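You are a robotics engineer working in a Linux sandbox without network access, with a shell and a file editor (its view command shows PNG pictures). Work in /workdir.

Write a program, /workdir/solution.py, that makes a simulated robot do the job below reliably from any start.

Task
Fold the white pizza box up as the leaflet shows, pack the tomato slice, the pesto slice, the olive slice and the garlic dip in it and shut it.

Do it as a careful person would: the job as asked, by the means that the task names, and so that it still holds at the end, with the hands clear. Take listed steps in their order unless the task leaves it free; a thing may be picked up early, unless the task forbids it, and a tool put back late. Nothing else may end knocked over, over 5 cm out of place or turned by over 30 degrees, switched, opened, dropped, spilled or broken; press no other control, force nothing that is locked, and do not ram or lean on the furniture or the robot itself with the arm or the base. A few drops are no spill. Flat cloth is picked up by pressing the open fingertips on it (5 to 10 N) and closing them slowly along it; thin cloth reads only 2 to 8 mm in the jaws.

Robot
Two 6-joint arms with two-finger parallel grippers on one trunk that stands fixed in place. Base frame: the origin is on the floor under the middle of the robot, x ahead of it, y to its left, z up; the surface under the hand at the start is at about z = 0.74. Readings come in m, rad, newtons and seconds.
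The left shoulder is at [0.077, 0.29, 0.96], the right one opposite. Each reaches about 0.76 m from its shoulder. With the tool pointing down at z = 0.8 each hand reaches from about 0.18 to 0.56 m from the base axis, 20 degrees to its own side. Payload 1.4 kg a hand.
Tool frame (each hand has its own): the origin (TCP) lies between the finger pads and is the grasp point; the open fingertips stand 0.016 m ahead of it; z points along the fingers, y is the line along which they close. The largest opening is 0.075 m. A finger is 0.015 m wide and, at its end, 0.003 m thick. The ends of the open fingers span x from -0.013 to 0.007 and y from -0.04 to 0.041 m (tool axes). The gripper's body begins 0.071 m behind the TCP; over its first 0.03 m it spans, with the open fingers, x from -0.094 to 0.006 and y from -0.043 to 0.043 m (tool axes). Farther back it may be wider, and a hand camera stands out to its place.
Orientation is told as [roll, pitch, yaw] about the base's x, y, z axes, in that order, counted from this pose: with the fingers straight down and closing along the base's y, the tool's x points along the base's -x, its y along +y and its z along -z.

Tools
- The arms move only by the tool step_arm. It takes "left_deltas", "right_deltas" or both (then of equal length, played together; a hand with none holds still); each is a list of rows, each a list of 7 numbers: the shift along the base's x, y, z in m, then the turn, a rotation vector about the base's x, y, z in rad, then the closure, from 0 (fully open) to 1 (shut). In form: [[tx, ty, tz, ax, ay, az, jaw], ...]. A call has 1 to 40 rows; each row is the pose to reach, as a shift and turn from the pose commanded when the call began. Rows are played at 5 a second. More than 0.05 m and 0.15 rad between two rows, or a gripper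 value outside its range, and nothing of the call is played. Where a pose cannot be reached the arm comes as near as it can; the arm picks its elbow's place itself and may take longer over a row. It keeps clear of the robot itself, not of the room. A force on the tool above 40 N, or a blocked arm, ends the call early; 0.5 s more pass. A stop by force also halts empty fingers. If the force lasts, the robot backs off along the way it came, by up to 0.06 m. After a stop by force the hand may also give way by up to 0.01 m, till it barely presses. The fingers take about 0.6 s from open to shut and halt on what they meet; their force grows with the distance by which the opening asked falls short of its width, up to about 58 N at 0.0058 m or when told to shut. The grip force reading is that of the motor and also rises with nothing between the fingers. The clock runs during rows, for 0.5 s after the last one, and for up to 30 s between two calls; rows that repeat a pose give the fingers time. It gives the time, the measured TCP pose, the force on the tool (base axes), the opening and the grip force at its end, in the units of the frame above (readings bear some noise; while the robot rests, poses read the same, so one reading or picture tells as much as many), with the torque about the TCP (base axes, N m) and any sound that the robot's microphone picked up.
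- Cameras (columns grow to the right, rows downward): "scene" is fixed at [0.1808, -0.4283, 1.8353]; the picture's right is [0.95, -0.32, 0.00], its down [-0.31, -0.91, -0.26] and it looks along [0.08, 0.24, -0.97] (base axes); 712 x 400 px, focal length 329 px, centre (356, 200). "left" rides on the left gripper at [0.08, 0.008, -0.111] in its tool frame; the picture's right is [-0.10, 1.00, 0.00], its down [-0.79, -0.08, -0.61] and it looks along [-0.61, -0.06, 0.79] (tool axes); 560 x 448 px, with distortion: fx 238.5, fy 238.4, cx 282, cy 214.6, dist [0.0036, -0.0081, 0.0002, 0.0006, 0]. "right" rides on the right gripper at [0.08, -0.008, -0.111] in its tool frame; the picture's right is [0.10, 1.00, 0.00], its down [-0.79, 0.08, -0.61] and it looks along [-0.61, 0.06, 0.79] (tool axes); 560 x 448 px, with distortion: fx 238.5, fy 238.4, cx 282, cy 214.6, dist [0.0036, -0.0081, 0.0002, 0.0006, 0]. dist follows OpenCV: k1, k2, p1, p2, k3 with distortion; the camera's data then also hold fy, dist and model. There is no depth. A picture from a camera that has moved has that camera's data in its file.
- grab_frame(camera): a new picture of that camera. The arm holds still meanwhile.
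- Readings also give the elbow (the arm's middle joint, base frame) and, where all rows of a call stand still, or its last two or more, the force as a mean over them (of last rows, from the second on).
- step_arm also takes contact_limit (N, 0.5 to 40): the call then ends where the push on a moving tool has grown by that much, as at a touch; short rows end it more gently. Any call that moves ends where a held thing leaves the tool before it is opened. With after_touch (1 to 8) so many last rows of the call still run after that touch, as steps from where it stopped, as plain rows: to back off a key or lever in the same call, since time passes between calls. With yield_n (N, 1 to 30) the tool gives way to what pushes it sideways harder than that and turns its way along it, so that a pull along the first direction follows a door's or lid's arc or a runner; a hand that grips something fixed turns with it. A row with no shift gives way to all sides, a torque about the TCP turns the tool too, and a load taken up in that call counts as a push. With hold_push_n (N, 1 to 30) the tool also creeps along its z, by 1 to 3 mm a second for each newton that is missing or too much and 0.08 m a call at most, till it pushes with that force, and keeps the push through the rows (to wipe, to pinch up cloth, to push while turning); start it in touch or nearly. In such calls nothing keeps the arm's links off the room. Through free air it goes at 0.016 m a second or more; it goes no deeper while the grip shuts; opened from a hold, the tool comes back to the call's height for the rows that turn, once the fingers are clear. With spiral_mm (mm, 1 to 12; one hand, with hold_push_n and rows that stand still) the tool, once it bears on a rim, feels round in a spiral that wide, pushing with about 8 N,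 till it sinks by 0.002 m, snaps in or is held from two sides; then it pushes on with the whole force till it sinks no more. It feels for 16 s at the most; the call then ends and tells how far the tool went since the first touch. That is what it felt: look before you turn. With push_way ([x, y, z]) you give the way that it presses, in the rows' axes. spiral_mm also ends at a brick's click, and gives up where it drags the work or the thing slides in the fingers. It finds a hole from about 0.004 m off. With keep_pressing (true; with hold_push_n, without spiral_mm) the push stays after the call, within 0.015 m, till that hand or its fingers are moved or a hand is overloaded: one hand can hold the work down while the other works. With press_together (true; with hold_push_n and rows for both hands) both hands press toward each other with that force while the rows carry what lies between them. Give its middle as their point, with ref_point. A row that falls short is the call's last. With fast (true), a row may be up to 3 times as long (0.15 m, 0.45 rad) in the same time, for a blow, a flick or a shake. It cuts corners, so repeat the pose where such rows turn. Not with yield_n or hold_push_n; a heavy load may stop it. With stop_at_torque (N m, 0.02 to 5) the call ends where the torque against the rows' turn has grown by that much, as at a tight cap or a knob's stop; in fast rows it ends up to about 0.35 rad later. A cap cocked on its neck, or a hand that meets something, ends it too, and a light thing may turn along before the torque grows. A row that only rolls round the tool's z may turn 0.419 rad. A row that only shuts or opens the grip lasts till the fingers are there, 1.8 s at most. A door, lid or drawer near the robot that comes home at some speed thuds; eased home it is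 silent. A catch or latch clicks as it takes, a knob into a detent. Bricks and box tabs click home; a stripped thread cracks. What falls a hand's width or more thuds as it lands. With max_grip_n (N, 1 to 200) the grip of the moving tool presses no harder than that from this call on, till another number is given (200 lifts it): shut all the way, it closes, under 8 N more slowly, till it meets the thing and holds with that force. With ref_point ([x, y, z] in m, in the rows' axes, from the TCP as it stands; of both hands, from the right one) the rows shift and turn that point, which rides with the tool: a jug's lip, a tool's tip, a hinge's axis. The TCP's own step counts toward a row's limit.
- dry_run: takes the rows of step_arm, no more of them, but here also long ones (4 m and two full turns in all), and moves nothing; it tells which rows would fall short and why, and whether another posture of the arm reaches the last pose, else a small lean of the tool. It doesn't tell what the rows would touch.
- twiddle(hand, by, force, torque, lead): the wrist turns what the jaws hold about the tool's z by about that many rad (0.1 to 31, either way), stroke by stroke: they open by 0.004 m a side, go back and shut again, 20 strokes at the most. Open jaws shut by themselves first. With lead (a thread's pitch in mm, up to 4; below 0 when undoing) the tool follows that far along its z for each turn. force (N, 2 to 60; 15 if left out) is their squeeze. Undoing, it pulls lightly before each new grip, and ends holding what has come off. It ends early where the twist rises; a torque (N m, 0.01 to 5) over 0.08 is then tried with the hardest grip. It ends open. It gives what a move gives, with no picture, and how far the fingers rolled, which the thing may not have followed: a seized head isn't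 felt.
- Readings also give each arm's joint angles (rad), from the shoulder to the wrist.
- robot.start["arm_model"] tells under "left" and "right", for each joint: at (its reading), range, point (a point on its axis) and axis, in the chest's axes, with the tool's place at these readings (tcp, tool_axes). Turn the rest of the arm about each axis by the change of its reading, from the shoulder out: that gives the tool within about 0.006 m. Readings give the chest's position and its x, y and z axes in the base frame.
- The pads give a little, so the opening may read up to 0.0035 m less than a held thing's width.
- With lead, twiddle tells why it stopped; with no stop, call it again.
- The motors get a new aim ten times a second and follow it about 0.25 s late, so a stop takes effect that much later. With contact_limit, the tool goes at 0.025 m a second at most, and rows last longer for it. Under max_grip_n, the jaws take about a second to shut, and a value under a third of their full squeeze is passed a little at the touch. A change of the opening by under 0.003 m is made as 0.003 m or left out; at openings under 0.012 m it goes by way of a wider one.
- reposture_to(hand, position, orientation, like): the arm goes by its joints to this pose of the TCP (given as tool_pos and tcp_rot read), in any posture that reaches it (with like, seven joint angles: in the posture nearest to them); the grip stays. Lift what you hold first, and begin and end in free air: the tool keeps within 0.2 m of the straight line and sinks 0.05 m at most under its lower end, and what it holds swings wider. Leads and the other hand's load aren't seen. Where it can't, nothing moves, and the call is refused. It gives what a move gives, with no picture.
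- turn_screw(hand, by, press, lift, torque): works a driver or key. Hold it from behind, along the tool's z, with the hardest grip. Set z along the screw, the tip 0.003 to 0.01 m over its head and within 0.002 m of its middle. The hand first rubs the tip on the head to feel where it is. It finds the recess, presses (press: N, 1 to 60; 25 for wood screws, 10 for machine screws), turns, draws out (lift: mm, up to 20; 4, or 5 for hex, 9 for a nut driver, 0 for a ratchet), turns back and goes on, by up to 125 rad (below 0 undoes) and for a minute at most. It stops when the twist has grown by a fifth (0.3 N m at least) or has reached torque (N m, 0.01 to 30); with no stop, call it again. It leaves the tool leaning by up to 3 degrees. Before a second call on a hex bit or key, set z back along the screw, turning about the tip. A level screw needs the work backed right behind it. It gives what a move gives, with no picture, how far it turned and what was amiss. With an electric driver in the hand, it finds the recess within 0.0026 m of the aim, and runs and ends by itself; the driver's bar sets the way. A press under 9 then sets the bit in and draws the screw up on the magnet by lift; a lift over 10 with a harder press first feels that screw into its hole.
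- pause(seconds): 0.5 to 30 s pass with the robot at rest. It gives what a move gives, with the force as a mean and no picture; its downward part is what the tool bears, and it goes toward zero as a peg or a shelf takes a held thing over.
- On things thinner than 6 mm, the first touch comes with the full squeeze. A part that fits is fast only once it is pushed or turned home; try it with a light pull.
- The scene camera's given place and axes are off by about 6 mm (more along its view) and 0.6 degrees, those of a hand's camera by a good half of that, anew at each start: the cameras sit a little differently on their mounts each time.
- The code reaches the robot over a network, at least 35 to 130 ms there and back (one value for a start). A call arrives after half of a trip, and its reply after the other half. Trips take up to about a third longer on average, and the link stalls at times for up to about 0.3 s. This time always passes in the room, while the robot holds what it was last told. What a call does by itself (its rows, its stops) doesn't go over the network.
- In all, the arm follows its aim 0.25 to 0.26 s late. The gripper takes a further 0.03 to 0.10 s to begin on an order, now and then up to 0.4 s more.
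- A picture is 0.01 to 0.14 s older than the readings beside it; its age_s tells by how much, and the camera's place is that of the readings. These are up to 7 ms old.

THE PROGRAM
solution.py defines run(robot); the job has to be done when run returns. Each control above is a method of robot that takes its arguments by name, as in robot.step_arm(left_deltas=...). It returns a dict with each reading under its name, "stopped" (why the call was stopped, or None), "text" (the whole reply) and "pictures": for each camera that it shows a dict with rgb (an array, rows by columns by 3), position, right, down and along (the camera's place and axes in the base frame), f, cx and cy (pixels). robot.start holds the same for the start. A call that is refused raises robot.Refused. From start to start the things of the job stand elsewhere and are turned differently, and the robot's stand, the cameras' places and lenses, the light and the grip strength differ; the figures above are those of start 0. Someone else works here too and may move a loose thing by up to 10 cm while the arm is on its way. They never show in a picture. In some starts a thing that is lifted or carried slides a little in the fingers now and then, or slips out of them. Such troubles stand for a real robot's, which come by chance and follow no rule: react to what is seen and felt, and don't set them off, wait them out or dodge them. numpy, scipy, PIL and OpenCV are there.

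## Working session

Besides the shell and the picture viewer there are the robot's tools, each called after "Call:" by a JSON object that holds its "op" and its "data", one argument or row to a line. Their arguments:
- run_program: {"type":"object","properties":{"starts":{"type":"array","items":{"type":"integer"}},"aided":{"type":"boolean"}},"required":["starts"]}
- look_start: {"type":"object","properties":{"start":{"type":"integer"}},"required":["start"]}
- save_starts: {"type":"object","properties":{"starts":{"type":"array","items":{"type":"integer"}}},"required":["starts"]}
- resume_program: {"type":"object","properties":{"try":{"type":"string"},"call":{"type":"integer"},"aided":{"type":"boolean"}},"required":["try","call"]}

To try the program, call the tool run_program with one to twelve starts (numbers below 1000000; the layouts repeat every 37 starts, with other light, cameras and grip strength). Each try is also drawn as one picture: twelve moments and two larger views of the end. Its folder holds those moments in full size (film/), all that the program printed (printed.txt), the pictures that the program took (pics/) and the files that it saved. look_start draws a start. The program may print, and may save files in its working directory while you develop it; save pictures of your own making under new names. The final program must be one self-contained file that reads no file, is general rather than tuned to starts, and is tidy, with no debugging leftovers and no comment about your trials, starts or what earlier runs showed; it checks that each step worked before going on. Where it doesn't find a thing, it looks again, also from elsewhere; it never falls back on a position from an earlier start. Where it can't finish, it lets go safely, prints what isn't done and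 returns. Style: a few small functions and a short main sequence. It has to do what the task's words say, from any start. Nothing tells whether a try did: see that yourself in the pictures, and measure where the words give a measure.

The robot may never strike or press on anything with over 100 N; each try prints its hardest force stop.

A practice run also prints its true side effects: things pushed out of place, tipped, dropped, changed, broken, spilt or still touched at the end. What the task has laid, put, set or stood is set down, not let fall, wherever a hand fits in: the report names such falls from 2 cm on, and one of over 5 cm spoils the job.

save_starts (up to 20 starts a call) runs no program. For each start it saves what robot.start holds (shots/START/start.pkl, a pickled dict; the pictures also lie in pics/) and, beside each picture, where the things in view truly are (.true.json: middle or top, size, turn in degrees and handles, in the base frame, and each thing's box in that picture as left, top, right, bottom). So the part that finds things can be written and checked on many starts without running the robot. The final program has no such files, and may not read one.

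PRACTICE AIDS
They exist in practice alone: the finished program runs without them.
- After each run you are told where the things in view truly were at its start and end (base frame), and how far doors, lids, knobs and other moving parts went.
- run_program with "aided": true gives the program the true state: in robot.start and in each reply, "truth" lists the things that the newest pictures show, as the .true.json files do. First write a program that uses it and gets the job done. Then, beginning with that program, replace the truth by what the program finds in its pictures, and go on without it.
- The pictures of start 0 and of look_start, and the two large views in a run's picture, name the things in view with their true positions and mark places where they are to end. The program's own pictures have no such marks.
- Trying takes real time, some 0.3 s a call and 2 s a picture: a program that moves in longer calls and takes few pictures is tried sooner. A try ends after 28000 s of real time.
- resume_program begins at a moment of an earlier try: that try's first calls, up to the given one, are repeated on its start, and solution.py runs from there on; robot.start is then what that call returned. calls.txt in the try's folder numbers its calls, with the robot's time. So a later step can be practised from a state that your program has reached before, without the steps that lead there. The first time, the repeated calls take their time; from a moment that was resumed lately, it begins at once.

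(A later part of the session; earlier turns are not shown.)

View /workdir/v/m.png

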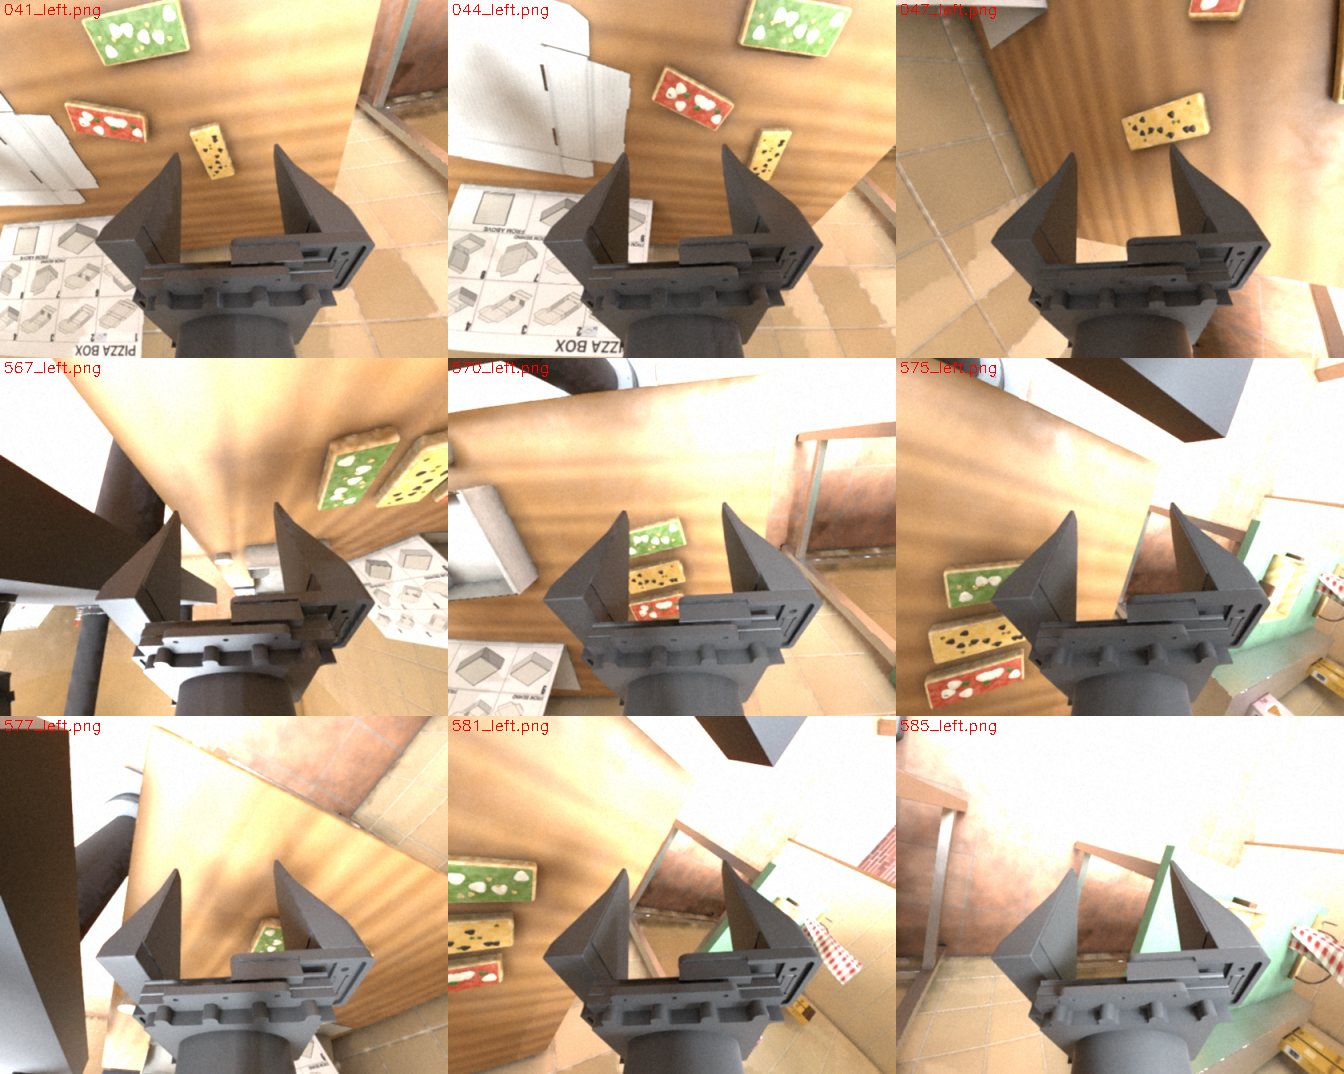

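```bash
cd /workdir && grep -l "find_food\|match_dip" t*.py; ls runs/110_start2008/pics | sed -n '36,44p'; cat runs/110_start2008/pics/047_left.json | head -c 600; echo; grep -n "def prepare" -A16 src/c_see.py; grep -n "def camera" -A16 src/c_see.py; grep -n "def top_view" -A14 src/*.py; nproc
```

```text
t11.py
t14.py
t22.py
t23.py
041_left.png
044_left.json
044_left.png
047_left.json
047_left.png
050_left.json
050_left.png
053_left.json
053_left.png
{"position": [0.417, 0.1914, 1.0065], "right": [-0.7527, 0.306, -0.5829], "down": [0.0857, 0.9234, 0.3741], "along": [0.6527, 0.2316, -0.7214], "f": 238.5, "cx": 282.0, "cy": 214.6, "fy": 238.4, "dist": [0.0036, -0.0081, 0.0002, 0.0006, 0], "model": "radial", "age_s": 0.045}
139:    def prepare(self, name, picture):
140-        return dict(picture, clear=self.clear_view(name, picture),
141-                    smooth=cv2.GaussianBlur(picture["rgb"].astype(np.float32), (0, 0), 0.7))
142-
143-    def edges(self, shot, eye, axes, state):
144-        """The card's edges that should show: their numbers, places, pixels, and outward normals in the picture."""
145-        origins, frames = panel_frames(state[PLACE], state[ANGLES])
146-        frame = frames[EDGE_PANEL]
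147-        points = origins[EDGE_PANEL] + np.einsum("nij,nj->ni", frame, EDGE_POINT)
148-        out, face, sight = np.einsum("nij,nj->ni", frame, EDGE_OUT), frame[:, :, 2], unit(eye - points)
149-        facing, partner = np.sum(sight * face, 1), np.sum(sight * frames[EDGE_PARTNER, :, 2], 1)
150-        points = points + face * np.sign(facing)[:, None] * CARD / 2
151-        pixels = project(shot, eye, axes, points)
152-        normals = unit(project(shot, eye, axes, points + np.cross(face, out)) - pixels)[:, ::-1] * (1, -1)
153-        normals *= np.sign(np.sum(normals * (project(shot, eye, axes, points + out) - pixels), 1))[:, None]
154-        shown = ((map_coordinates(shot["clear"], pixels.T[::-1], order=0) > 0) & ((points - eye) @ axes[:, 2] > 40)
155-                 & (abs(facing) > 0.15) & ((EDGE_PARTNER < 0) | (facing * partner < 0)))
85:    def camera(self, name, picture, state):
86-        """True place and axes of the camera that took a picture."""
87-        eye, axes = told_pose(picture)
88-        error, slack = state[MOUNT[name]], state[SLACK]
89-        if name == "scene":
90-            return eye + error[:3], spin(error[3:]) @ axes
91-        offset, facing = self.mount[name]
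92-        rot = axes @ facing.T
93-        pos, rot = true_pose(name, joints(name, eye - rot @ offset, rot)[0], state[FAULT[name]])
94-        return pos + rot @ (offset + error[:3]) + slack[:3], spin(slack[3:]) @ rot @ spin(error[3:]) @ facing
95-
96-    def correct(self, state, table, misses, weights):
97-        """The state and covariance that agree best with the belief and with these measurements."""
98-        gain = np.linalg.solve(np.eye(66) + self.cover @ (table.T * weights) @ table, self.cover)
99-        return self.state + gain @ (table.T * weights) @ (misses + table @ (state - self.state)), (gain + gain.T) / 2
100-
101-    def learn_mount(self, hand, picture):
src/d_find.py:3:def top_view(shot, eye, axes, corner, size, cell, height=TABLE):
src/d_find.py-4-    """A picture laid onto a level plane (rows along x, columns along y), and where it has something to show."""
src/d_find.py-5-    grid = np.stack([*np.mgrid[:size[0], :size[1]] * cell + np.reshape(corner, (2, 1, 1)), np.full(size, height)], -1)
src/d_find.py-6-    pixels = project(shot, eye, axes, grid).astype(np.float32)
src/d_find.py-7-    shown = (cv2.remap(shot["clear"], pixels, None, cv2.INTER_NEAREST) > 0) & ((grid - eye) @ axes[:, 2] > 40)
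src/d_find.py-8-    return cv2.remap(shot["smooth"], pixels, None, cv2.INTER_LINEAR), shown
src/d_find.py-9-
src/d_find.py-10-
src/d_find.py-11-def stencil(shapes, yaw, half, cell):
src/d_find.py-12-    """Flat shapes turned by yaw, drawn about the middle of a square top view."""
src/d_find.py-13-    mask = np.zeros((2 * half + 1, 2 * half + 1), np.uint8)
src/d_find.py-14-    for corners in shapes:
src/d_find.py-15-        cells = (corners @ turn(Z, yaw)[:2, :2].T / cell + half)[:, ::-1]
src/d_find.py-16-        cv2.fillPoly(mask, [np.int32(np.round(cells * 16))], 1, shift=4)
src/d_find.py-17-    return mask.astype(np.float32)
2
```

```bash
cd /workdir; ls; ls src; wc -l src/*.py; cat src/d_find.py
```

```text
__pycache__
base.py
cal1.py
cal2.py
cal3.py
cal4.py
dev.py
e1.py
e2.py
e3.py
e4.py
e5.py
e6.py
e7.py
e8.py
e9.py
ed.py
final.py
final_v1.py
final_v2.py
flat.py
geo0.py
kin.py
lay.py
lg.sh
mk.sh
mont.py
mount.py
ov.py
p.sh
pics
prim.py
rect.py
runs
shots
smoke.py
solution.py
src
src_old1
src_old2
st1.py
start0
t1.py
t10.py
t11.py
t12.py
t13.py
t14.py
t15.py
t16.py
t17.py
t18.py
t19.py
t2.py
t20.py
t21.py
t22.py
t23.py
t24.py
t25.py
t26.py
t27.py
t28.py
t29.py
t3.py
t30.py
t31.py
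t32.py
t33.py
t34.py
t35.py
t36.py
t37.py
t38.py
t39.py
t39b.py
t4.py
t40.py
t41.py
t42.py
t5.py
t6.py
t7.py
t8.py
t9.py
v
x0.py
x1.py
x2.py
x20.py
x21.py
x22.py
x23.py
x24.py
x3.py
x4.py
x5.py
x6.py
x7.py
x8.py
xr.py
a_arm.py
b_box.py
c_see.py
d_find.py
e_job.py
f_fold.py
g_two.py
h_food.py
m_main.py
y_dev.py
  232 src/a_arm.py
   97 src/b_box.py
  269 src/c_see.py
  123 src/d_find.py
  207 src/e_job.py
  158 src/f_fold.py
  264 src/g_two.py
  264 src/h_food.py
   56 src/m_main.py
   59 src/y_dev.py
 1729 total


def top_view(shot, eye, axes, corner, size, cell, height=TABLE):
    """A picture laid onto a level plane (rows along x, columns along y), and where it has something to show."""
    grid = np.stack([*np.mgrid[:size[0], :size[1]] * cell + np.reshape(corner, (2, 1, 1)), np.full(size, height)], -1)
    pixels = project(shot, eye, axes, grid).astype(np.float32)
    shown = (cv2.remap(shot["clear"], pixels, None, cv2.INTER_NEAREST) > 0) & ((grid - eye) @ axes[:, 2] > 40)
    return cv2.remap(shot["smooth"], pixels, None, cv2.INTER_LINEAR), shown


def stencil(shapes, yaw, half, cell):
    """Flat shapes turned by yaw, drawn about the middle of a square top view."""
    mask = np.zeros((2 * half + 1, 2 * half + 1), np.uint8)
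    for corners in shapes:
        cells = (corners @ turn(Z, yaw)[:2, :2].T / cell + half)[:, ::-1]
        cv2.fillPoly(mask, [np.int32(np.round(cells * 16))], 1, shift=4)
    return mask.astype(np.float32)


def find_blank(shot, eye, axes):
    """How well the flat blank is matched in a picture (up to 2), and its place."""
    corner, cell = np.array([0, -900]), 6
    view, inside = top_view(shot, eye, axes, corner, (160, 260), cell)
    warm = (view[..., 0] - view[..., 2]) / (view[..., 0] + 20)
    card = inside & (warm < 0.22) & (view[..., 2] > 0.55 * np.percentile(view[..., 2][inside], 97))
    look = np.float32(card) - (inside & (warm > 0.28))
    best = (-1, None)
    for yaw in range(-60, 61, 3):
        shape = cv2.dilate(stencil([p.corners for p in PANELS.values()], yaw, 72, cell), None)
        rim = cv2.dilate(shape, None, iterations=4) - shape
        shape = cv2.erode(shape, None)
        score = cv2.filter2D(look, -1, shape / shape.sum() - rim / rim.sum(), borderType=cv2.BORDER_CONSTANT)
        spot = np.unravel_index(score.argmax(), score.shape)
        best = max(best, (score[spot], (*(corner + np.multiply(spot, cell)), yaw)), key=lambda found: found[0])
    return best


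DIP = "garlic dip"
SLICES = {"tomato slice": (23, 60), "pesto slice": (-95, -38), "olive slice": (-36, -8)}     # hues, from the wood's
FOODS = [*SLICES, DIP]
HEIGHT = dict(zip(FOODS, (18, 18, 18, 22)))
CELL = 1.5                                                                                   # of the top views of food


def outline(name, grown=0):
    """Corners of a piece of food; a slice lies along its own y axis."""
    if name == DIP:
        return (25.5 + grown) * np.c_[cos(np.arange(0, 360, 15)), sin(np.arange(0, 360, 15))]
    return np.array(whole([(25 + grown, 57.5 + grown), (25 + grown, -57.5 - grown)]))


def colours(rgb):
    """Hue (0 is yellow, 90 red) and saturation."""
    red, green, blue = np.moveaxis(np.log(rgb + 4), -1, 0)
    return np.degrees(np.arctan2(red - green, green - blue)), np.hypot(red - green, green - blue)


def ramp(values, middle, width):
    return np.clip((values - middle) / width + 0.5, 0, 1)


def best_match(scores, yaws):
    """Score, place in the top view and yaw at which scores(yaw) is highest."""
    found = []
    for yaw in yaws:
        score = scores(yaw)
        i, j = np.add(np.unravel_index(score[1:-1, 1:-1].argmax(), np.subtract(score.shape, 2)), 1)
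        found.append((score[i, j], (i + peak(*score[i - 1:i + 2, j])) * CELL, (j + peak(*score[i, j - 1:j + 2])) * CELL, yaw))
    return max(found)


def band_mean(look, inside, outside, yaw):
    """The mean of a top view over the band between two outlines, set at each of its places."""
    weights = cv2.GaussianBlur(np.subtract(*(stencil([shape], yaw, 55, CELL) for shape in (outside, inside))), (0, 0), 1)
    return cv2.filter2D(np.float32(look), -1, weights / weights.sum(), borderType=cv2.BORDER_CONSTANT)


def match_dip(view, shown):
    """Finds the dip by the print on its lid: a green ring, a green word and a red one."""
    red, green, _ = np.moveaxis(np.log(view + 4), -1, 0)
    look = np.pad(np.dstack([red - green, green / 3]), ((16, 16), (16, 16), (0, 0)))
    grid = np.mgrid[-16:17, -16:17] * CELL
    white = band_mean((colours(view)[1] < 0.35) & shown, outline(DIP, -25), outline(DIP, -2), 0)

    def scores(yaw):
        u, v = np.tensordot(turn(Z, yaw)[:2, :2], grid, 1)
        greens = np.exp(-(np.hypot(u, v) - 21.7) ** 2 / 4) + ramp(-abs(u), -16, 3) * ramp(-abs(v + 5), -3, 4)
        reds = 1.3 * ramp(-abs(u), -9.5, 3) * ramp(-abs(v - 6.5), -4, 4)
        lid = np.float32(np.dstack([reds - 0.4 * greens, -(reds + 0.7 * greens) / 3]))
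        match = cv2.matchTemplate(look, lid, cv2.TM_CCOEFF_NORMED, mask=np.float32(np.hypot(u, v) < 23.5))
        return np.nan_to_num(match, posinf=0) * (abs(match) < 1) * ramp(white, 0.55, 0.3)
    return best_match(scores, range(0, 360, 15))


def match_slice(name, view, shown, wood, eye):
    """Finds a slice by the hue of its sauce; the eye's place is counted from the top view's corner."""
    hue, rich = colours(view)
    look = ramp(hue - wood, SLICES[name][0], 8) * (1 - ramp(hue - wood, SLICES[name][1], 6))
    look = np.float32(look * ramp(rich, 0.25, 0.12) * ramp(view.max(2), 50, 20) * shown)
    if name == "olive slice":
        rim, sink = -1, HEIGHT[name] / eye[2]            # its sides may look like its top
    else:
        rim, sink = -2.5, 0                              # the sauce has a crust round it, and cheese on it
        look = cv2.morphologyEx(look, cv2.MORPH_CLOSE, np.uint8(stencil([outline(DIP, -15)], 0, 8, CELL)))

    def scores(yaw, below=0, sink=0):
        around = [cv2.convexHull(np.float32([*top, *(top + (below - top) * sink)]))[:, 0]
                  for top in (outline(name, rim + 1), outline(name, rim + 9))]
        return band_mean(look, outline(name, rim - 12), outline(name, rim), yaw) - band_mean(look, *around, yaw)

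    _, x, y, yaw = best_match(scores, range(0, 180, 6))
    below = (eye[:2] - (x, y)) @ turn(Z, yaw)[:2, :2]
    return best_match(lambda yaw: scores(yaw, below, sink), yaw + np.arange(-5, 6))


def find_food(name, shot, eye, axes, middle, reach, level=0):
    """How well (up to 1) a piece of food is matched within reach of middle, and its place (x, y, yaw)."""
    corner = np.subtract(middle[:2], reach + 70)
    view, shown = top_view(shot, eye, axes, corner, (int(2 * (reach + 70) / CELL),) * 2, CELL, TABLE + level + HEIGHT[name])
    hues, richness = colours(shot["smooth"][::4, ::4])
    wood = np.median(np.r_[hues[(richness > 0.3) & (abs(hues - 35) < 11)], 35])
    score, x, y, yaw = match_dip(view, shown) if name == DIP else match_slice(name, view, shown, wood, eye - (*corner, TABLE + level))
    return score, np.r_[corner + (x, y), yaw]
```

```bash
cd /workdir; cat src/h_food.py
```

```text
# ---------------------------------------------------------------- the food

# The hand leans toward its camera by tilt and to its right by roll, and grips `along` ahead of the food's middle.
Grip = namedtuple("Grip", "tilt along roll")
ANY_GRIP = [Grip(tilt, along, 0) for along in (0, -15, 15) for tilt in (15, 0, 30, 42, -15)]
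PLACES = [(0, -71, 0, 0), (55.5, -28, 0, 14), (-55, -28, 0, -14), (0, 21, -24, 0)]          # in the box: X, Y, along, roll
ROW = np.array([(322, 252, -78), (400, 252, -78), (478, 252, -78), (556, 252, -78)])
WIDE = 66.3                                                                                  # of the fingers round a piece
LAG = 3.5                                                                                    # of a piece behind the fingers that slide it
ASIDE = 182                                                                                  # food beyond this y is out of the way


def food_points(name, place):
    """Points all over the top of a piece of food."""
    corners = outline(name)
    rim = np.vstack(np.linspace(corners, np.roll(corners, -1, 0), 1 if name == DIP else 15, endpoint=False))
    flat = np.vstack([rim * share for share in (1, 0.7, 0.4, 0.1)]) @ turn(Z, place[2])[:2, :2].T + place[:2]
    return np.c_[flat, np.full(len(flat), TABLE + 22)]


def food_room(job, name, points):
    """Least distance of points from the pieces of food other than this one."""
    others = [food_points(*food) for food in job.foods.items() if food[0] != name]
    return cdist(np.maximum(points, (-1e4, -1e4, TABLE + 22)), np.vstack([*others, np.zeros(3)])).min()


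def spot_food(job, picture, name, middle, reach, level=0):
    """Score above the least that is believed, and place of a piece of food in a picture."""
    score, place = find_food(name, job.sight.prepare("left", picture), *job.sight.camera("left", picture, job.sight.state),
                             middle, reach, level)
    return score - 0.58, place


def overhead(job, x, y):
    """A picture from the left hand, as steeply from above this place as the arm allows."""
    return job.snap("left", max(job.views("left", np.array([x, y, TABLE])), key=lambda aim: aim.point[2] - 30 * abs(aim.rot[1, 0])))


def survey(job, names):
    """Looks over the table from one place after another, till it has seen these pieces of food."""
    best = dict.fromkeys(names, 0)
    spots = [(430, 260), (430, 40), (580, 170), (280, 130), (300, 380), (500, 400), (300, -80), (540, -100)]
    for spot in [job.foods[name][:2] for name in names if name in job.foods] + spots + list(np.add(spots, 35)):
        picture = overhead(job, *spot)
        job.sight.new_slack(1.2)
        for name in names:
            score, place = spot_food(job, picture, name, spot, 250)
            if score > best[name]:
                best[name], job.foods[name] = score, place
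        if min(best.values()) > 0:
            return
    raise Failed(f"the {min(best, key=best.get)} is not to be seen")


def still_there(job, name, aim, within):
    """Looks at a piece of food from close by; False if it has to be planned for anew."""
    picture, old = job.snap("left", aim), job.foods[name]
    job.sight.new_slack(1.2)
    score, new = spot_food(job, picture, name, old, 110)
    note(None, f'{name[:3]} {score:.2f} moved {(new - old)[:2]} err {(new - job.robot.food(name))[:2]}', end=' ')
    unmoved = np.hypot(*(new - old)[:2]) < within and (name == DIP or abs(sin(new[2] - old[2])) < 0.15)
    if score < -0.25 * unmoved:
        survey(job, [name])
        return False
    job.foods[name] = new
    return unmoved


def hand_on(spot, grip, height=0.0, gap=OPEN):
    """The hand round food that lies at spot (x, y, the hand's heading), or height above it."""
    frame, rise = turn(Z, spot[2]), 4.5 + 6 * abs(sin(grip.tilt)) + 33 * abs(sin(grip.roll))
    return Aim([*spot[:2], TABLE + rise + height] + frame @ X * (grip.along + 2 * sin(grip.tilt)),
               frame @ turn(X, grip.roll) @ turn(Y, -grip.tilt) @ DOWN, gap)


def carry_path(job, spot, goal, grip):
    """Aims that carry food level from spot to goal, no higher than the other food and the box's walls ask."""
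    spots = np.linspace(spot, goal, 9)
    high = 72 + abs(grip.along) if job.sight.angle("front wall") > 45 else 35       # held off its middle, a slice may droop
    heights = np.interp(np.hypot(*(spots - job.place)[:, :2].T), (200, 250), (high, 35))
    return [hand_on(stop, grip, height, job.arms["left"].ordered_gap) for stop, height in zip(spots, heights)]


def grasps(job, name, grips):
    """The spots and grips at which the left hand can take a piece of food."""
    x, y, yaw = job.foods[name]
    headings = range(-150, 121, 30) if name == DIP else [(yaw + turned + 200) % 360 - 200 for turned in (90, -90)]
    for grip in grips:
        for heading in sorted(headings, key=lambda heading: abs(heading + 60)):
            aims = [hand_on((x, y, heading), grip, height, gap) for height, gap in ((0, WIDE), (60, OPEN))]
            if job.arms["left"].margin(aims) > 0.06 and job.room(aims) > 8 and food_room(job, name, hand_at(aims[0])) > 3:
                yield (x, y, heading), grip


def plan_carry(job, name, grips, goals):
    """The first spot, grip and goal with which the left hand can carry a piece of food, or None."""
    return next(((spot, grip, np.array(goal, float)) for spot, grip in grasps(job, name, grips) for goal in goals
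                 if job.arms["left"].margin(carry_path(job, spot, goal, grip) + [hand_on(goal, grip)]) > 0.04), None)


def carry(arm, aims, speed):
    """Moves the hand with its fingers as they are; False if it is stopped or holds nothing."""
    aims = [aim._replace(gap=arm.ordered_gap) for aim in aims]
    return arm.squeeze > 0.7 and arm.move(aims, speed=speed, wait=0.2) and arm.squeeze > 0.7


def fetch(job, name, spot, grip, goal):
    """Takes a piece of food and brings it over goal. Gives a picture of the fresh grip; None if the piece has moved or is lost."""
    arm = job.arms["left"]
    for height, within in ((60, 15), (HEIGHT[name] + 5, 7)):
        if not still_there(job, name, hand_on(spot, grip, height), within):
            return None
        x, y, yaw = job.foods[name]
        spot = x, y, spot[2] + (name != DIP) * ((yaw - spot[2]) % 180 - 90)
    arm.move([hand_on(spot, grip, height, WIDE) for height in (HEIGHT[name] + 3, 0)], speed=60, wait=0.2)
    arm.move([hand_on(spot, grip, 0, 0)], wait=2.4, grip=7 if name == DIP else 4.6)
    note(None, f'{tuple(grip)} gap {arm.gap:.1f}/{arm.squeeze:.1f}')
    arm.keep_gap(ease=name != DIP and arm.gap < 40.2 and arm.squeeze > 5.5)
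    gripped = job.grab("left")
    if 30 < arm.gap < 55 and carry(arm, carry_path(job, spot, goal, grip), 150):
        return gripped
    back_off(job)
    survey(job, [name])
    return None


def droops(job, gripped):
    """Whether the slice between the left fingers looks different than in the picture of the fresh grip."""
    u, v = np.int32(project(gripped, *job.sight.mount["left"], TIP * Z))
    then, now = (cv2.GaussianBlur(np.log(np.float32(picture["rgb"]) + 4), (0, 0), 2.5) for picture in (gripped, job.grab("left")))
    match = cv2.matchTemplate(now[v - 20:v + 40, u - 28:u + 28], then[v - 10:v + 30, u - 18:u + 18], cv2.TM_CCOEFF_NORMED)
    note(None, f'alike {match.max():.2f}', end=' ')
    return match.max() < 0.7


def back_off(job):
    """Opens the left hand where it is, and lifts it clear of the food and the walls."""
    point, rot = job.arms["left"].where()
    job.arms["left"].move([Aim(point, rot, 58)] * 3 + [Aim(np.r_[point[:2], max(point[2], TABLE + 75)], rot, 58)], speed=90)


def set_down(job, name, goal, grip, level=0):
    """Lowers the food onto goal, without pressing it down; beside a wall it comes in slanting, from the middle of the box."""
    arm = job.arms["left"]
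    entry = goal + job.way(-0.4 * grip.roll, 0.8 * abs(grip.roll))
    way = [(entry, level + 60), (goal, level + 24)] if level else [(goal, 30)]
    if (carry(arm, [hand_on(spot, grip, height) for spot, height in [*way, (goal, level + 14)]], 90)
            and carry(arm, [hand_on(goal, grip, level + 3)], 40)):
        note(None, f'down {arm.gap:.1f}/{arm.squeeze:.1f}', end=' ')
        arm.move([hand_on(goal, grip, level + 3, 58)] * 4 + [hand_on(goal, grip, level + 25, 58)], speed=50)
        arm.move([carry_path(job, goal, goal, grip)[0]], speed=120)
    else:
        back_off(job)
    job.foods[name] = np.add(goal, (0, 0, 90))


def slide_path(job, name, pull, rot, level=0):
    """Aims that draw a piece of food along by pull, under a light press of the fingertips."""
    lengthwise = (name != DIP) * (unit(pull) @ turn(Z, job.foods[name][2]) @ Y) ** 4
    spot = np.r_[job.foods[name][:2], TABLE + level + HEIGHT[name]] + (8 + 17 * lengthwise) * unit(pull)
    return [Aim(spot + share * pull + height * Z, rot, 12, (4, 0, TIP), push * (0.3 * share * unit(pull) - Z)) for share, height, push in
            ((0, 55, 0), (0, 10, 0), (0, 0, 0), (0, 0, 3), (0, 0, 3), (1, 0, 3), (1, 0, 3), (1, 2, 0), (1, 55, 0))]


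def draw_in(job, name):
    """Slides a piece of food that no grip reaches toward the middle of the table."""
    middle = np.r_[job.foods[name][:2], TABLE]
    pulls = [turn(Z, swing) @ unit((400, 200, TABLE) - middle) * length for length in (70, 40) for swing in (0, 35, -35, 70, -70)]
    pull = max(pulls, key=lambda pull: min(food_room(job, name, food_points(name, job.foods[name]) + pull), 25))
    leans = [turn(Z, way) @ X * lean for lean in (10, 22, 34, 44) for way in range(0, 360, 30)]
    ways = [(hand, slide_path(job, name, pull, facing(bearing(hand, middle) + swing, lean)))
            for hand in HANDS for lean in leans for swing in (0, 60, -60)]
    hand, path = max(ways, key=lambda way: min(job.arms[way[0]].margin(way[1][::2]), job.room(way[1][2:6:3]) / 100, 0.08))
    job.rest(other(hand))
    job.travel(hand, path[0])
    job.arms[hand].move(path[1:], speed=50)
    note(job, f'slid {pull} {job.robot.food(name) - job.foods[name]}', hand=hand)
    job.rest("right")
    survey(job, [name])


def park(job, names):
    """One step toward getting these pieces into the row beside the work, where they are easy to take."""
    if not any(any(grasps(job, name, ANY_GRIP)) for name in names):
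        return draw_in(job, names[0])
    untidy = [name for name, place in job.foods.items() if place[1] > ASIDE and cdist([place[:2]], ROW[:, :2]).min() > 9]
    anywhere = [(x, y, heading) for y in (250, 290, 330) for heading in (-80, 0) for x in range(320, 580, 20)]
    for pieces, places in ((names, ROW), (untidy, ROW), (names, anywhere), (untidy, anywhere[::-1])):
        for name in pieces:
            goals = [goal for goal in places if food_room(job, name, food_points(name, np.add(goal, (0, 0, 90)))) > 20]
            plan = plan_carry(job, name, ANY_GRIP, goals)
            if plan:
                return fetch(job, name, *plan) and set_down(job, name, plan[2], plan[1])
    draw_in(job, (untidy + names)[0])


def clear_table(job):
    survey(job, FOODS)
    for _ in range(16):
        stray = [name for name in FOODS if food_points(name, job.foods[name])[:, 1].min() < ASIDE]
        if not stray:
            return job.rest("left")
        park(job, sorted(stray, key=lambda name: -job.foods[name][1]))
    raise Failed("the food is still in the way")


def lies_in_place(job, name, x, y):
    """Looks whether a piece of food lies at its place in the box, and slides it there if it is a little off."""
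    for slides_left in (3, 2, 1, 0):
        picture = overhead(job, *job.at(x, y)[:2])
        job.sight.fit("left", [picture])
        score, job.foods[name] = spot_food(job, picture, name, job.at(x, y), 45, CARD)
        if score < -0.05:
            job.foods[name] = job.at(x, y)
            survey(job, [name])
        pull = np.r_[job.at(x, y)[:2] - job.foods[name][:2], 0]
        note(None, f'  in box {score:.2f} pull {(pull @ turn(Z, job.yaw))[:2]} true {job.robot.food(name, True)}')
        if np.hypot(*(job.foods[name] - job.place)[:2]) > 110:
            return False
        if not slides_left or abs(pull @ job.way(1, 0)) < 3.8 and abs(pull @ job.way(0, 1)) < 4.5:
            return np.linalg.norm(pull) < 20
        path = slide_path(job, name, pull + LAG * unit(pull), facing(job.yaw - 90, job.way(-x / 4, 28)), CARD)
        job.travel("left", path[0])
        job.arms["left"].move(path[1:], speed=30)


def pack(job, name, x, y, along, roll):
    """Sets a piece of food down at its place in the box."""
    def goal():
        return np.r_[job.at(x - roll / 10, y)[:2], job.yaw - 90]

    for _ in range(8):
        plan = plan_carry(job, name, [Grip(tilt, along, 0) for tilt in (30, 25, 34)], [goal()])
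        if not plan:
            park(job, [name])
        elif gripped := fetch(job, name, *plan):
            spot, grip, over = plan
            job.sight.load = food_points(name, over + (0, 0, 90)) + (68 + abs(along)) * Z
            try:
                job.approach("left", carry_path(job, over, over, grip)[0])
                if along and droops(job, gripped):
                    raise Failed(f"the {name} hangs askew in the fingers")
            except Failed:
                job.arms["left"].move(carry_path(job, over, spot, grip), speed=150)
                set_down(job, name, spot, grip)
                raise
            finally:
                job.sight.load = None
            set_down(job, name, goal(), grip._replace(roll=roll), CARD)
            if lies_in_place(job, name, x, y):
                return
    raise Failed(f"the {name} is not packed")


def pack_all(job):
    """Packs the pieces one after another; those that were packed before a mishap are looked at anew."""
    job.rest("right")
    for name, place in zip([DIP, *SLICES], PLACES):
        if name not in job.packed or not lies_in_place(job, name, *place[:2]):
            pack(job, name, *place)
            job.packed.add(name)
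            save(job, 'pack' + name[:6])
```

```bash
cd /workdir; cat src/c_see.py | head -130; cat t22.py; cat t23.py; ls runs | tail -40; ls shots | wc -l
```

```text
# ---------------------------------------------------------------- seeing

PLACE, ANGLES, SLACK = slice(0, 3), slice(3, 18), slice(18, 24)
MOUNT = {"scene": slice(24, 30), "left": slice(30, 36), "right": slice(36, 42)}
FAULT = {"left": slice(42, 54), "right": slice(54, 66)}
REACHES = (30, 20, 12, 8, 5, 3)                              # pixels within which an edge is sought, round by round
FINGER = np.array([(-51.7, 39.5, -39.6), (-9.8, 37.7, 9.6), (3.5, 38.9, 16.3), (3.5, 41.9, 16.8), (3.5, 46.4, -10.4),
                   (3.5, 64.5, -52.8)])                     # outline of an open finger, tool frame


def told_pose(picture):
    axes = np.array([picture["right"], picture["down"], picture["along"]]).T
    return np.multiply(picture["position"], 1000), Rotation.from_matrix(axes).as_matrix()


def project(picture, eye, axes, points):
    local = (points - eye) @ axes
    flat = local[..., :2] / np.maximum(local[..., 2:], 1)
    k1, k2 = picture.get("dist", (0, 0))[:2]
    r2 = np.minimum((flat ** 2).sum(-1, keepdims=True), 3)
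    return flat * (1 + k1 * r2 + k2 * r2 ** 2) * picture["f"] + (picture["cx"] - 0.5, picture["cy"] - 0.5)


def peak(before, top, after):
    """Offset of a parabola's vertex from the middle of three samples."""
    return np.clip(0.5 * (before - after) / (before - 2 * top + after - 1e-6), -1, 1)


def slopes(function, state, indices):
    base, steps = function(state), np.eye(len(state))[indices] * 1e-4
    table = np.zeros((len(base), len(state)))
    table[:, indices] = np.transpose([function(state + step) - base for step in steps]) / 1e-4
    return table


def find_edges(image, pixels, normals, reach):
    """How far along each normal white card gives way to something brown or dark, and whether it does."""
    steps = np.arange(-reach - 3.5, reach + 3.6, 0.5)
    line = pixels[:, None] + normals[:, None] * steps[:, None]
    red, blue = (map_coordinates(image[..., c], [line[..., 1], line[..., 0]], order=1, mode="nearest") for c in (0, 2))
    warm = (red - blue) / (red + 20)
    fall = blue[:, 4:-8] - blue[:, 8:-4]
    ends = (np.maximum(warm[:, 12:], warm[:, 9:-3]) - warm[:, :-12] > 0.11) | (blue[:, 9:-3] < 0.72 * blue[:, :-12])
    ends &= warm[:, 1:-11] < 0.3
    strength = np.minimum(fall / (blue[:, 2:-10] + 30), 0.3) * ends * (1 - 0.4 * abs(steps[6:-6]) / reach)
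    rows, best = np.arange(len(line)), strength.argmax(1)
    found = strength[rows, best] > 0.08
    for _ in range(4):
        best = np.clip(best, 1, fall.shape[1] - 2)
        around = [fall[rows, best + k] for k in (-1, 0, 1)]
        offset = steps[6 + best] + 0.5 * peak(*around)
        best = best + np.argmax(around, 0) - 1
    return offset, found


class Sight:
    """Keeps track of the box's place and creases, and of the faults of arms and cameras (a Kalman filter)."""

    def __init__(self, robot):
        self.robot = robot
        self.state, spread = np.zeros(66), np.zeros(66)
        spread[PLACE], spread[ANGLES], spread[MOUNT["scene"]] = (40, 40, 5), 0.2, [8] * 3 + [0.012] * 3
        self.mount, self.lens = {}, {}
        self.load = None             # points on the food that the left hand holds
        for hand in HANDS:
            spread[MOUNT[hand]] = [3.5] * 3 + [0.006] * 3
            spread[FAULT[hand]] = [0.015] * 3 + [0.03] * 3 + [0.01] * 3 + [1.5] * 3
            self.state[FAULT[hand]][7] = -0.02
        self.cover = np.diag(spread ** 2)

    def angle(self, name):
        return self.state[ANGLES][NAMES.index(name)]

    def expect(self, name, angle, spread):
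        """A crease was worked on: it should now stand near this angle."""
        index = ANGLES.start + NAMES.index(name)
        self.state[index], self.cover[index], self.cover[:, index] = angle, 0, 0
        self.cover[index, index] = spread ** 2

    def loosen(self, shift, twist):
        self.cover[PLACE, PLACE] += np.diag([shift, shift, twist]) ** 2

    def camera(self, name, picture, state):
        """True place and axes of the camera that took a picture."""
        eye, axes = told_pose(picture)
        error, slack = state[MOUNT[name]], state[SLACK]
        if name == "scene":
            return eye + error[:3], spin(error[3:]) @ axes
        offset, facing = self.mount[name]
        rot = axes @ facing.T
        pos, rot = true_pose(name, joints(name, eye - rot @ offset, rot)[0], state[FAULT[name]])
        return pos + rot @ (offset + error[:3]) + slack[:3], spin(slack[3:]) @ rot @ spin(error[3:]) @ facing

    def correct(self, state, table, misses, weights):
        """The state and covariance that agree best with the belief and with these measurements."""
        gain = np.linalg.solve(np.eye(66) + self.cover @ (table.T * weights) @ table, self.cover)
        return self.state + gain @ (table.T * weights) @ (misses + table @ (state - self.state)), (gain + gain.T) / 2

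    def learn_mount(self, hand, picture):
        """Finds how the hand's camera sits, from where the open fingertips show."""
        offset, facing = self.mount[hand]
        light = picture["rgb"].max(2).astype(np.float32)

        def outlines(state):
            error = state[MOUNT[hand]]
            return np.array([project(picture, offset + error[:3], spin(error[3:]) @ facing, FINGER * (1, s, 1))
                             for s in (1, -1)])

        misses = []
        for outline in outlines(self.state):
            x, y = np.round(outline[2]).astype(int) - (16, 8)
            shape = cv2.fillPoly(np.ones((256, 256), np.float32), [np.int32((outline - (x, y) + 0.5) * 8)], 0)
            window = light[y - 25:y + 57, x - 25:x + 57]
            match = cv2.matchTemplate(np.minimum(window, 0.5 * (np.median(window) + window.min())),
                                      cv2.resize(shape, (32, 32), interpolation=cv2.INTER_AREA), cv2.TM_CCOEFF_NORMED)
            v, u = np.add(np.unravel_index(match[1:-1, 1:-1].argmax(), (49, 49)), 1)
            if match[v, u] < 0.8:
                return
            misses += [u - 25 + peak(*match[v, u - 1:u + 2]), v - 25 + peak(*match[v - 1:v + 2, u])]
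        table = slopes(lambda state: outlines(state)[:, 2].ravel(), self.state, np.r_[MOUNT[hand]])
        self.state[:], self.cover = self.correct(self.state, table, np.array(misses), np.full(4, 1.0))

    def clear_view(self, name, picture):
        """Mask of the picture without its border and without the open gripper."""
        clear = np.zeros(picture["rgb"].shape[:2], np.uint8)
        clear[4:-4, 4:-4] = 1
        if name in HANDS:
            offset, facing = self.mount[name]
from t7 import *
import sys,os
data=pickle.load(open('v/food.pkl','rb'))
name=FOODS[int(sys.argv[1])]; res=[]
for p,j,eye,axes in data:
    shot=dict(j,smooth=cv2.GaussianBlur(j['rgb'].astype(np.float32),(0,0),0.7))
    ray=axes@(0,-0.35,1); mid=eye+ray*(TABLE-eye[2])/min(ray[2],-.3)
    score,pl=find_food(name,shot,eye,axes,mid,250)
    score2,pl=find_food(name,shot,eye,axes,pl,45)
    v,sh=top_view(shot,eye,axes,pl[:2]-75,(100,100),1.5,TABLE+HEIGHT[name]); v=np.uint8(v[...,::-1]*(0.5+0.5*sh[...,None])).copy()
    cv2.putText(v,'%.2f %.2f'%(score,score2),(1,11),0,0.42,(255,0,0),1); cv2.putText(v,p.split('/')[1][9:]+':'+os.path.basename(p)[:3],(1,97),0,0.38,(255,0,0),1)
    res.append((score,v))
res.sort(key=lambda r:-r[0]); ims=[r[1] for r in res][:112]
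cv2.imwrite('v/m%s.png'%sys.argv[1],np.vstack([np.hstack(ims[i:i+16]) for i in range(0,80,16)]))
from t7 import *
np.set_printoptions(precision=2,suppress=True)
data=pickle.load(open('v/food.pkl','rb')); ims=[]
for p,j,eye,axes in data:
    if any(k in p for k in ('19/pics/607','t3/pics/061','14/pics/064','19/pics/605','19/pics/611','14/pics/062','  ','12/pics/057','14/pics/075','t0/pics/061','t0/pics/053','t5/pics/050','t3/pics/075','t1/pics/065')):
        shot=dict(j,smooth=cv2.GaussianBlur(j['rgb'].astype(np.float32),(0,0),0.7))
        ray=axes@(0,-0.35,1); mid=eye+ray*(TABLE-eye[2])/min(ray[2],-.3)
        score,pl=find_food('tomato slice',shot,eye,axes,mid,250)
        v,sh=top_view(shot,eye,axes,pl[:2]-75,(101,101),1.5,TABLE+18); m=stencil([outline('tomato slice',-5)],pl[2],50,1.5)>0
        hues, richness = colours(shot["smooth"][::4, ::4]); wood = np.median(np.r_[hues[(richness > 0.3) & (abs(hues - 35) < 11)], 35])
        h,r=colours(v[m&sh]); print(p[5:],'%.2f'%score,np.percentile(h-wood,(30,50,70,90)),np.percentile(r,(30,50,70,90)),'wood %.0f %.2f'%(wood,np.median(richness[(richness > 0.3) & (abs(hues - 35) < 11)])))
093_start25
094_start25
095_start25
096_start25
097_start25
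098_start25
099_start25
100_start25
101_start122
102_start122
103_start122
104_start122
105_start122
106_start122
107_start1000
107_start1004
107_start1008
107_start1012
107_start1016
107_start1020
107_start1024
107_start32
107_start33
107_start34
107_start35
107_start36
108_start122
109_start122
110_start2000
110_start2001
110_start2002
110_start2004
110_start2005
110_start2006
110_start2008
110_start2009
110_start2012
110_start2013
110_start2016
110_start2017
20
```

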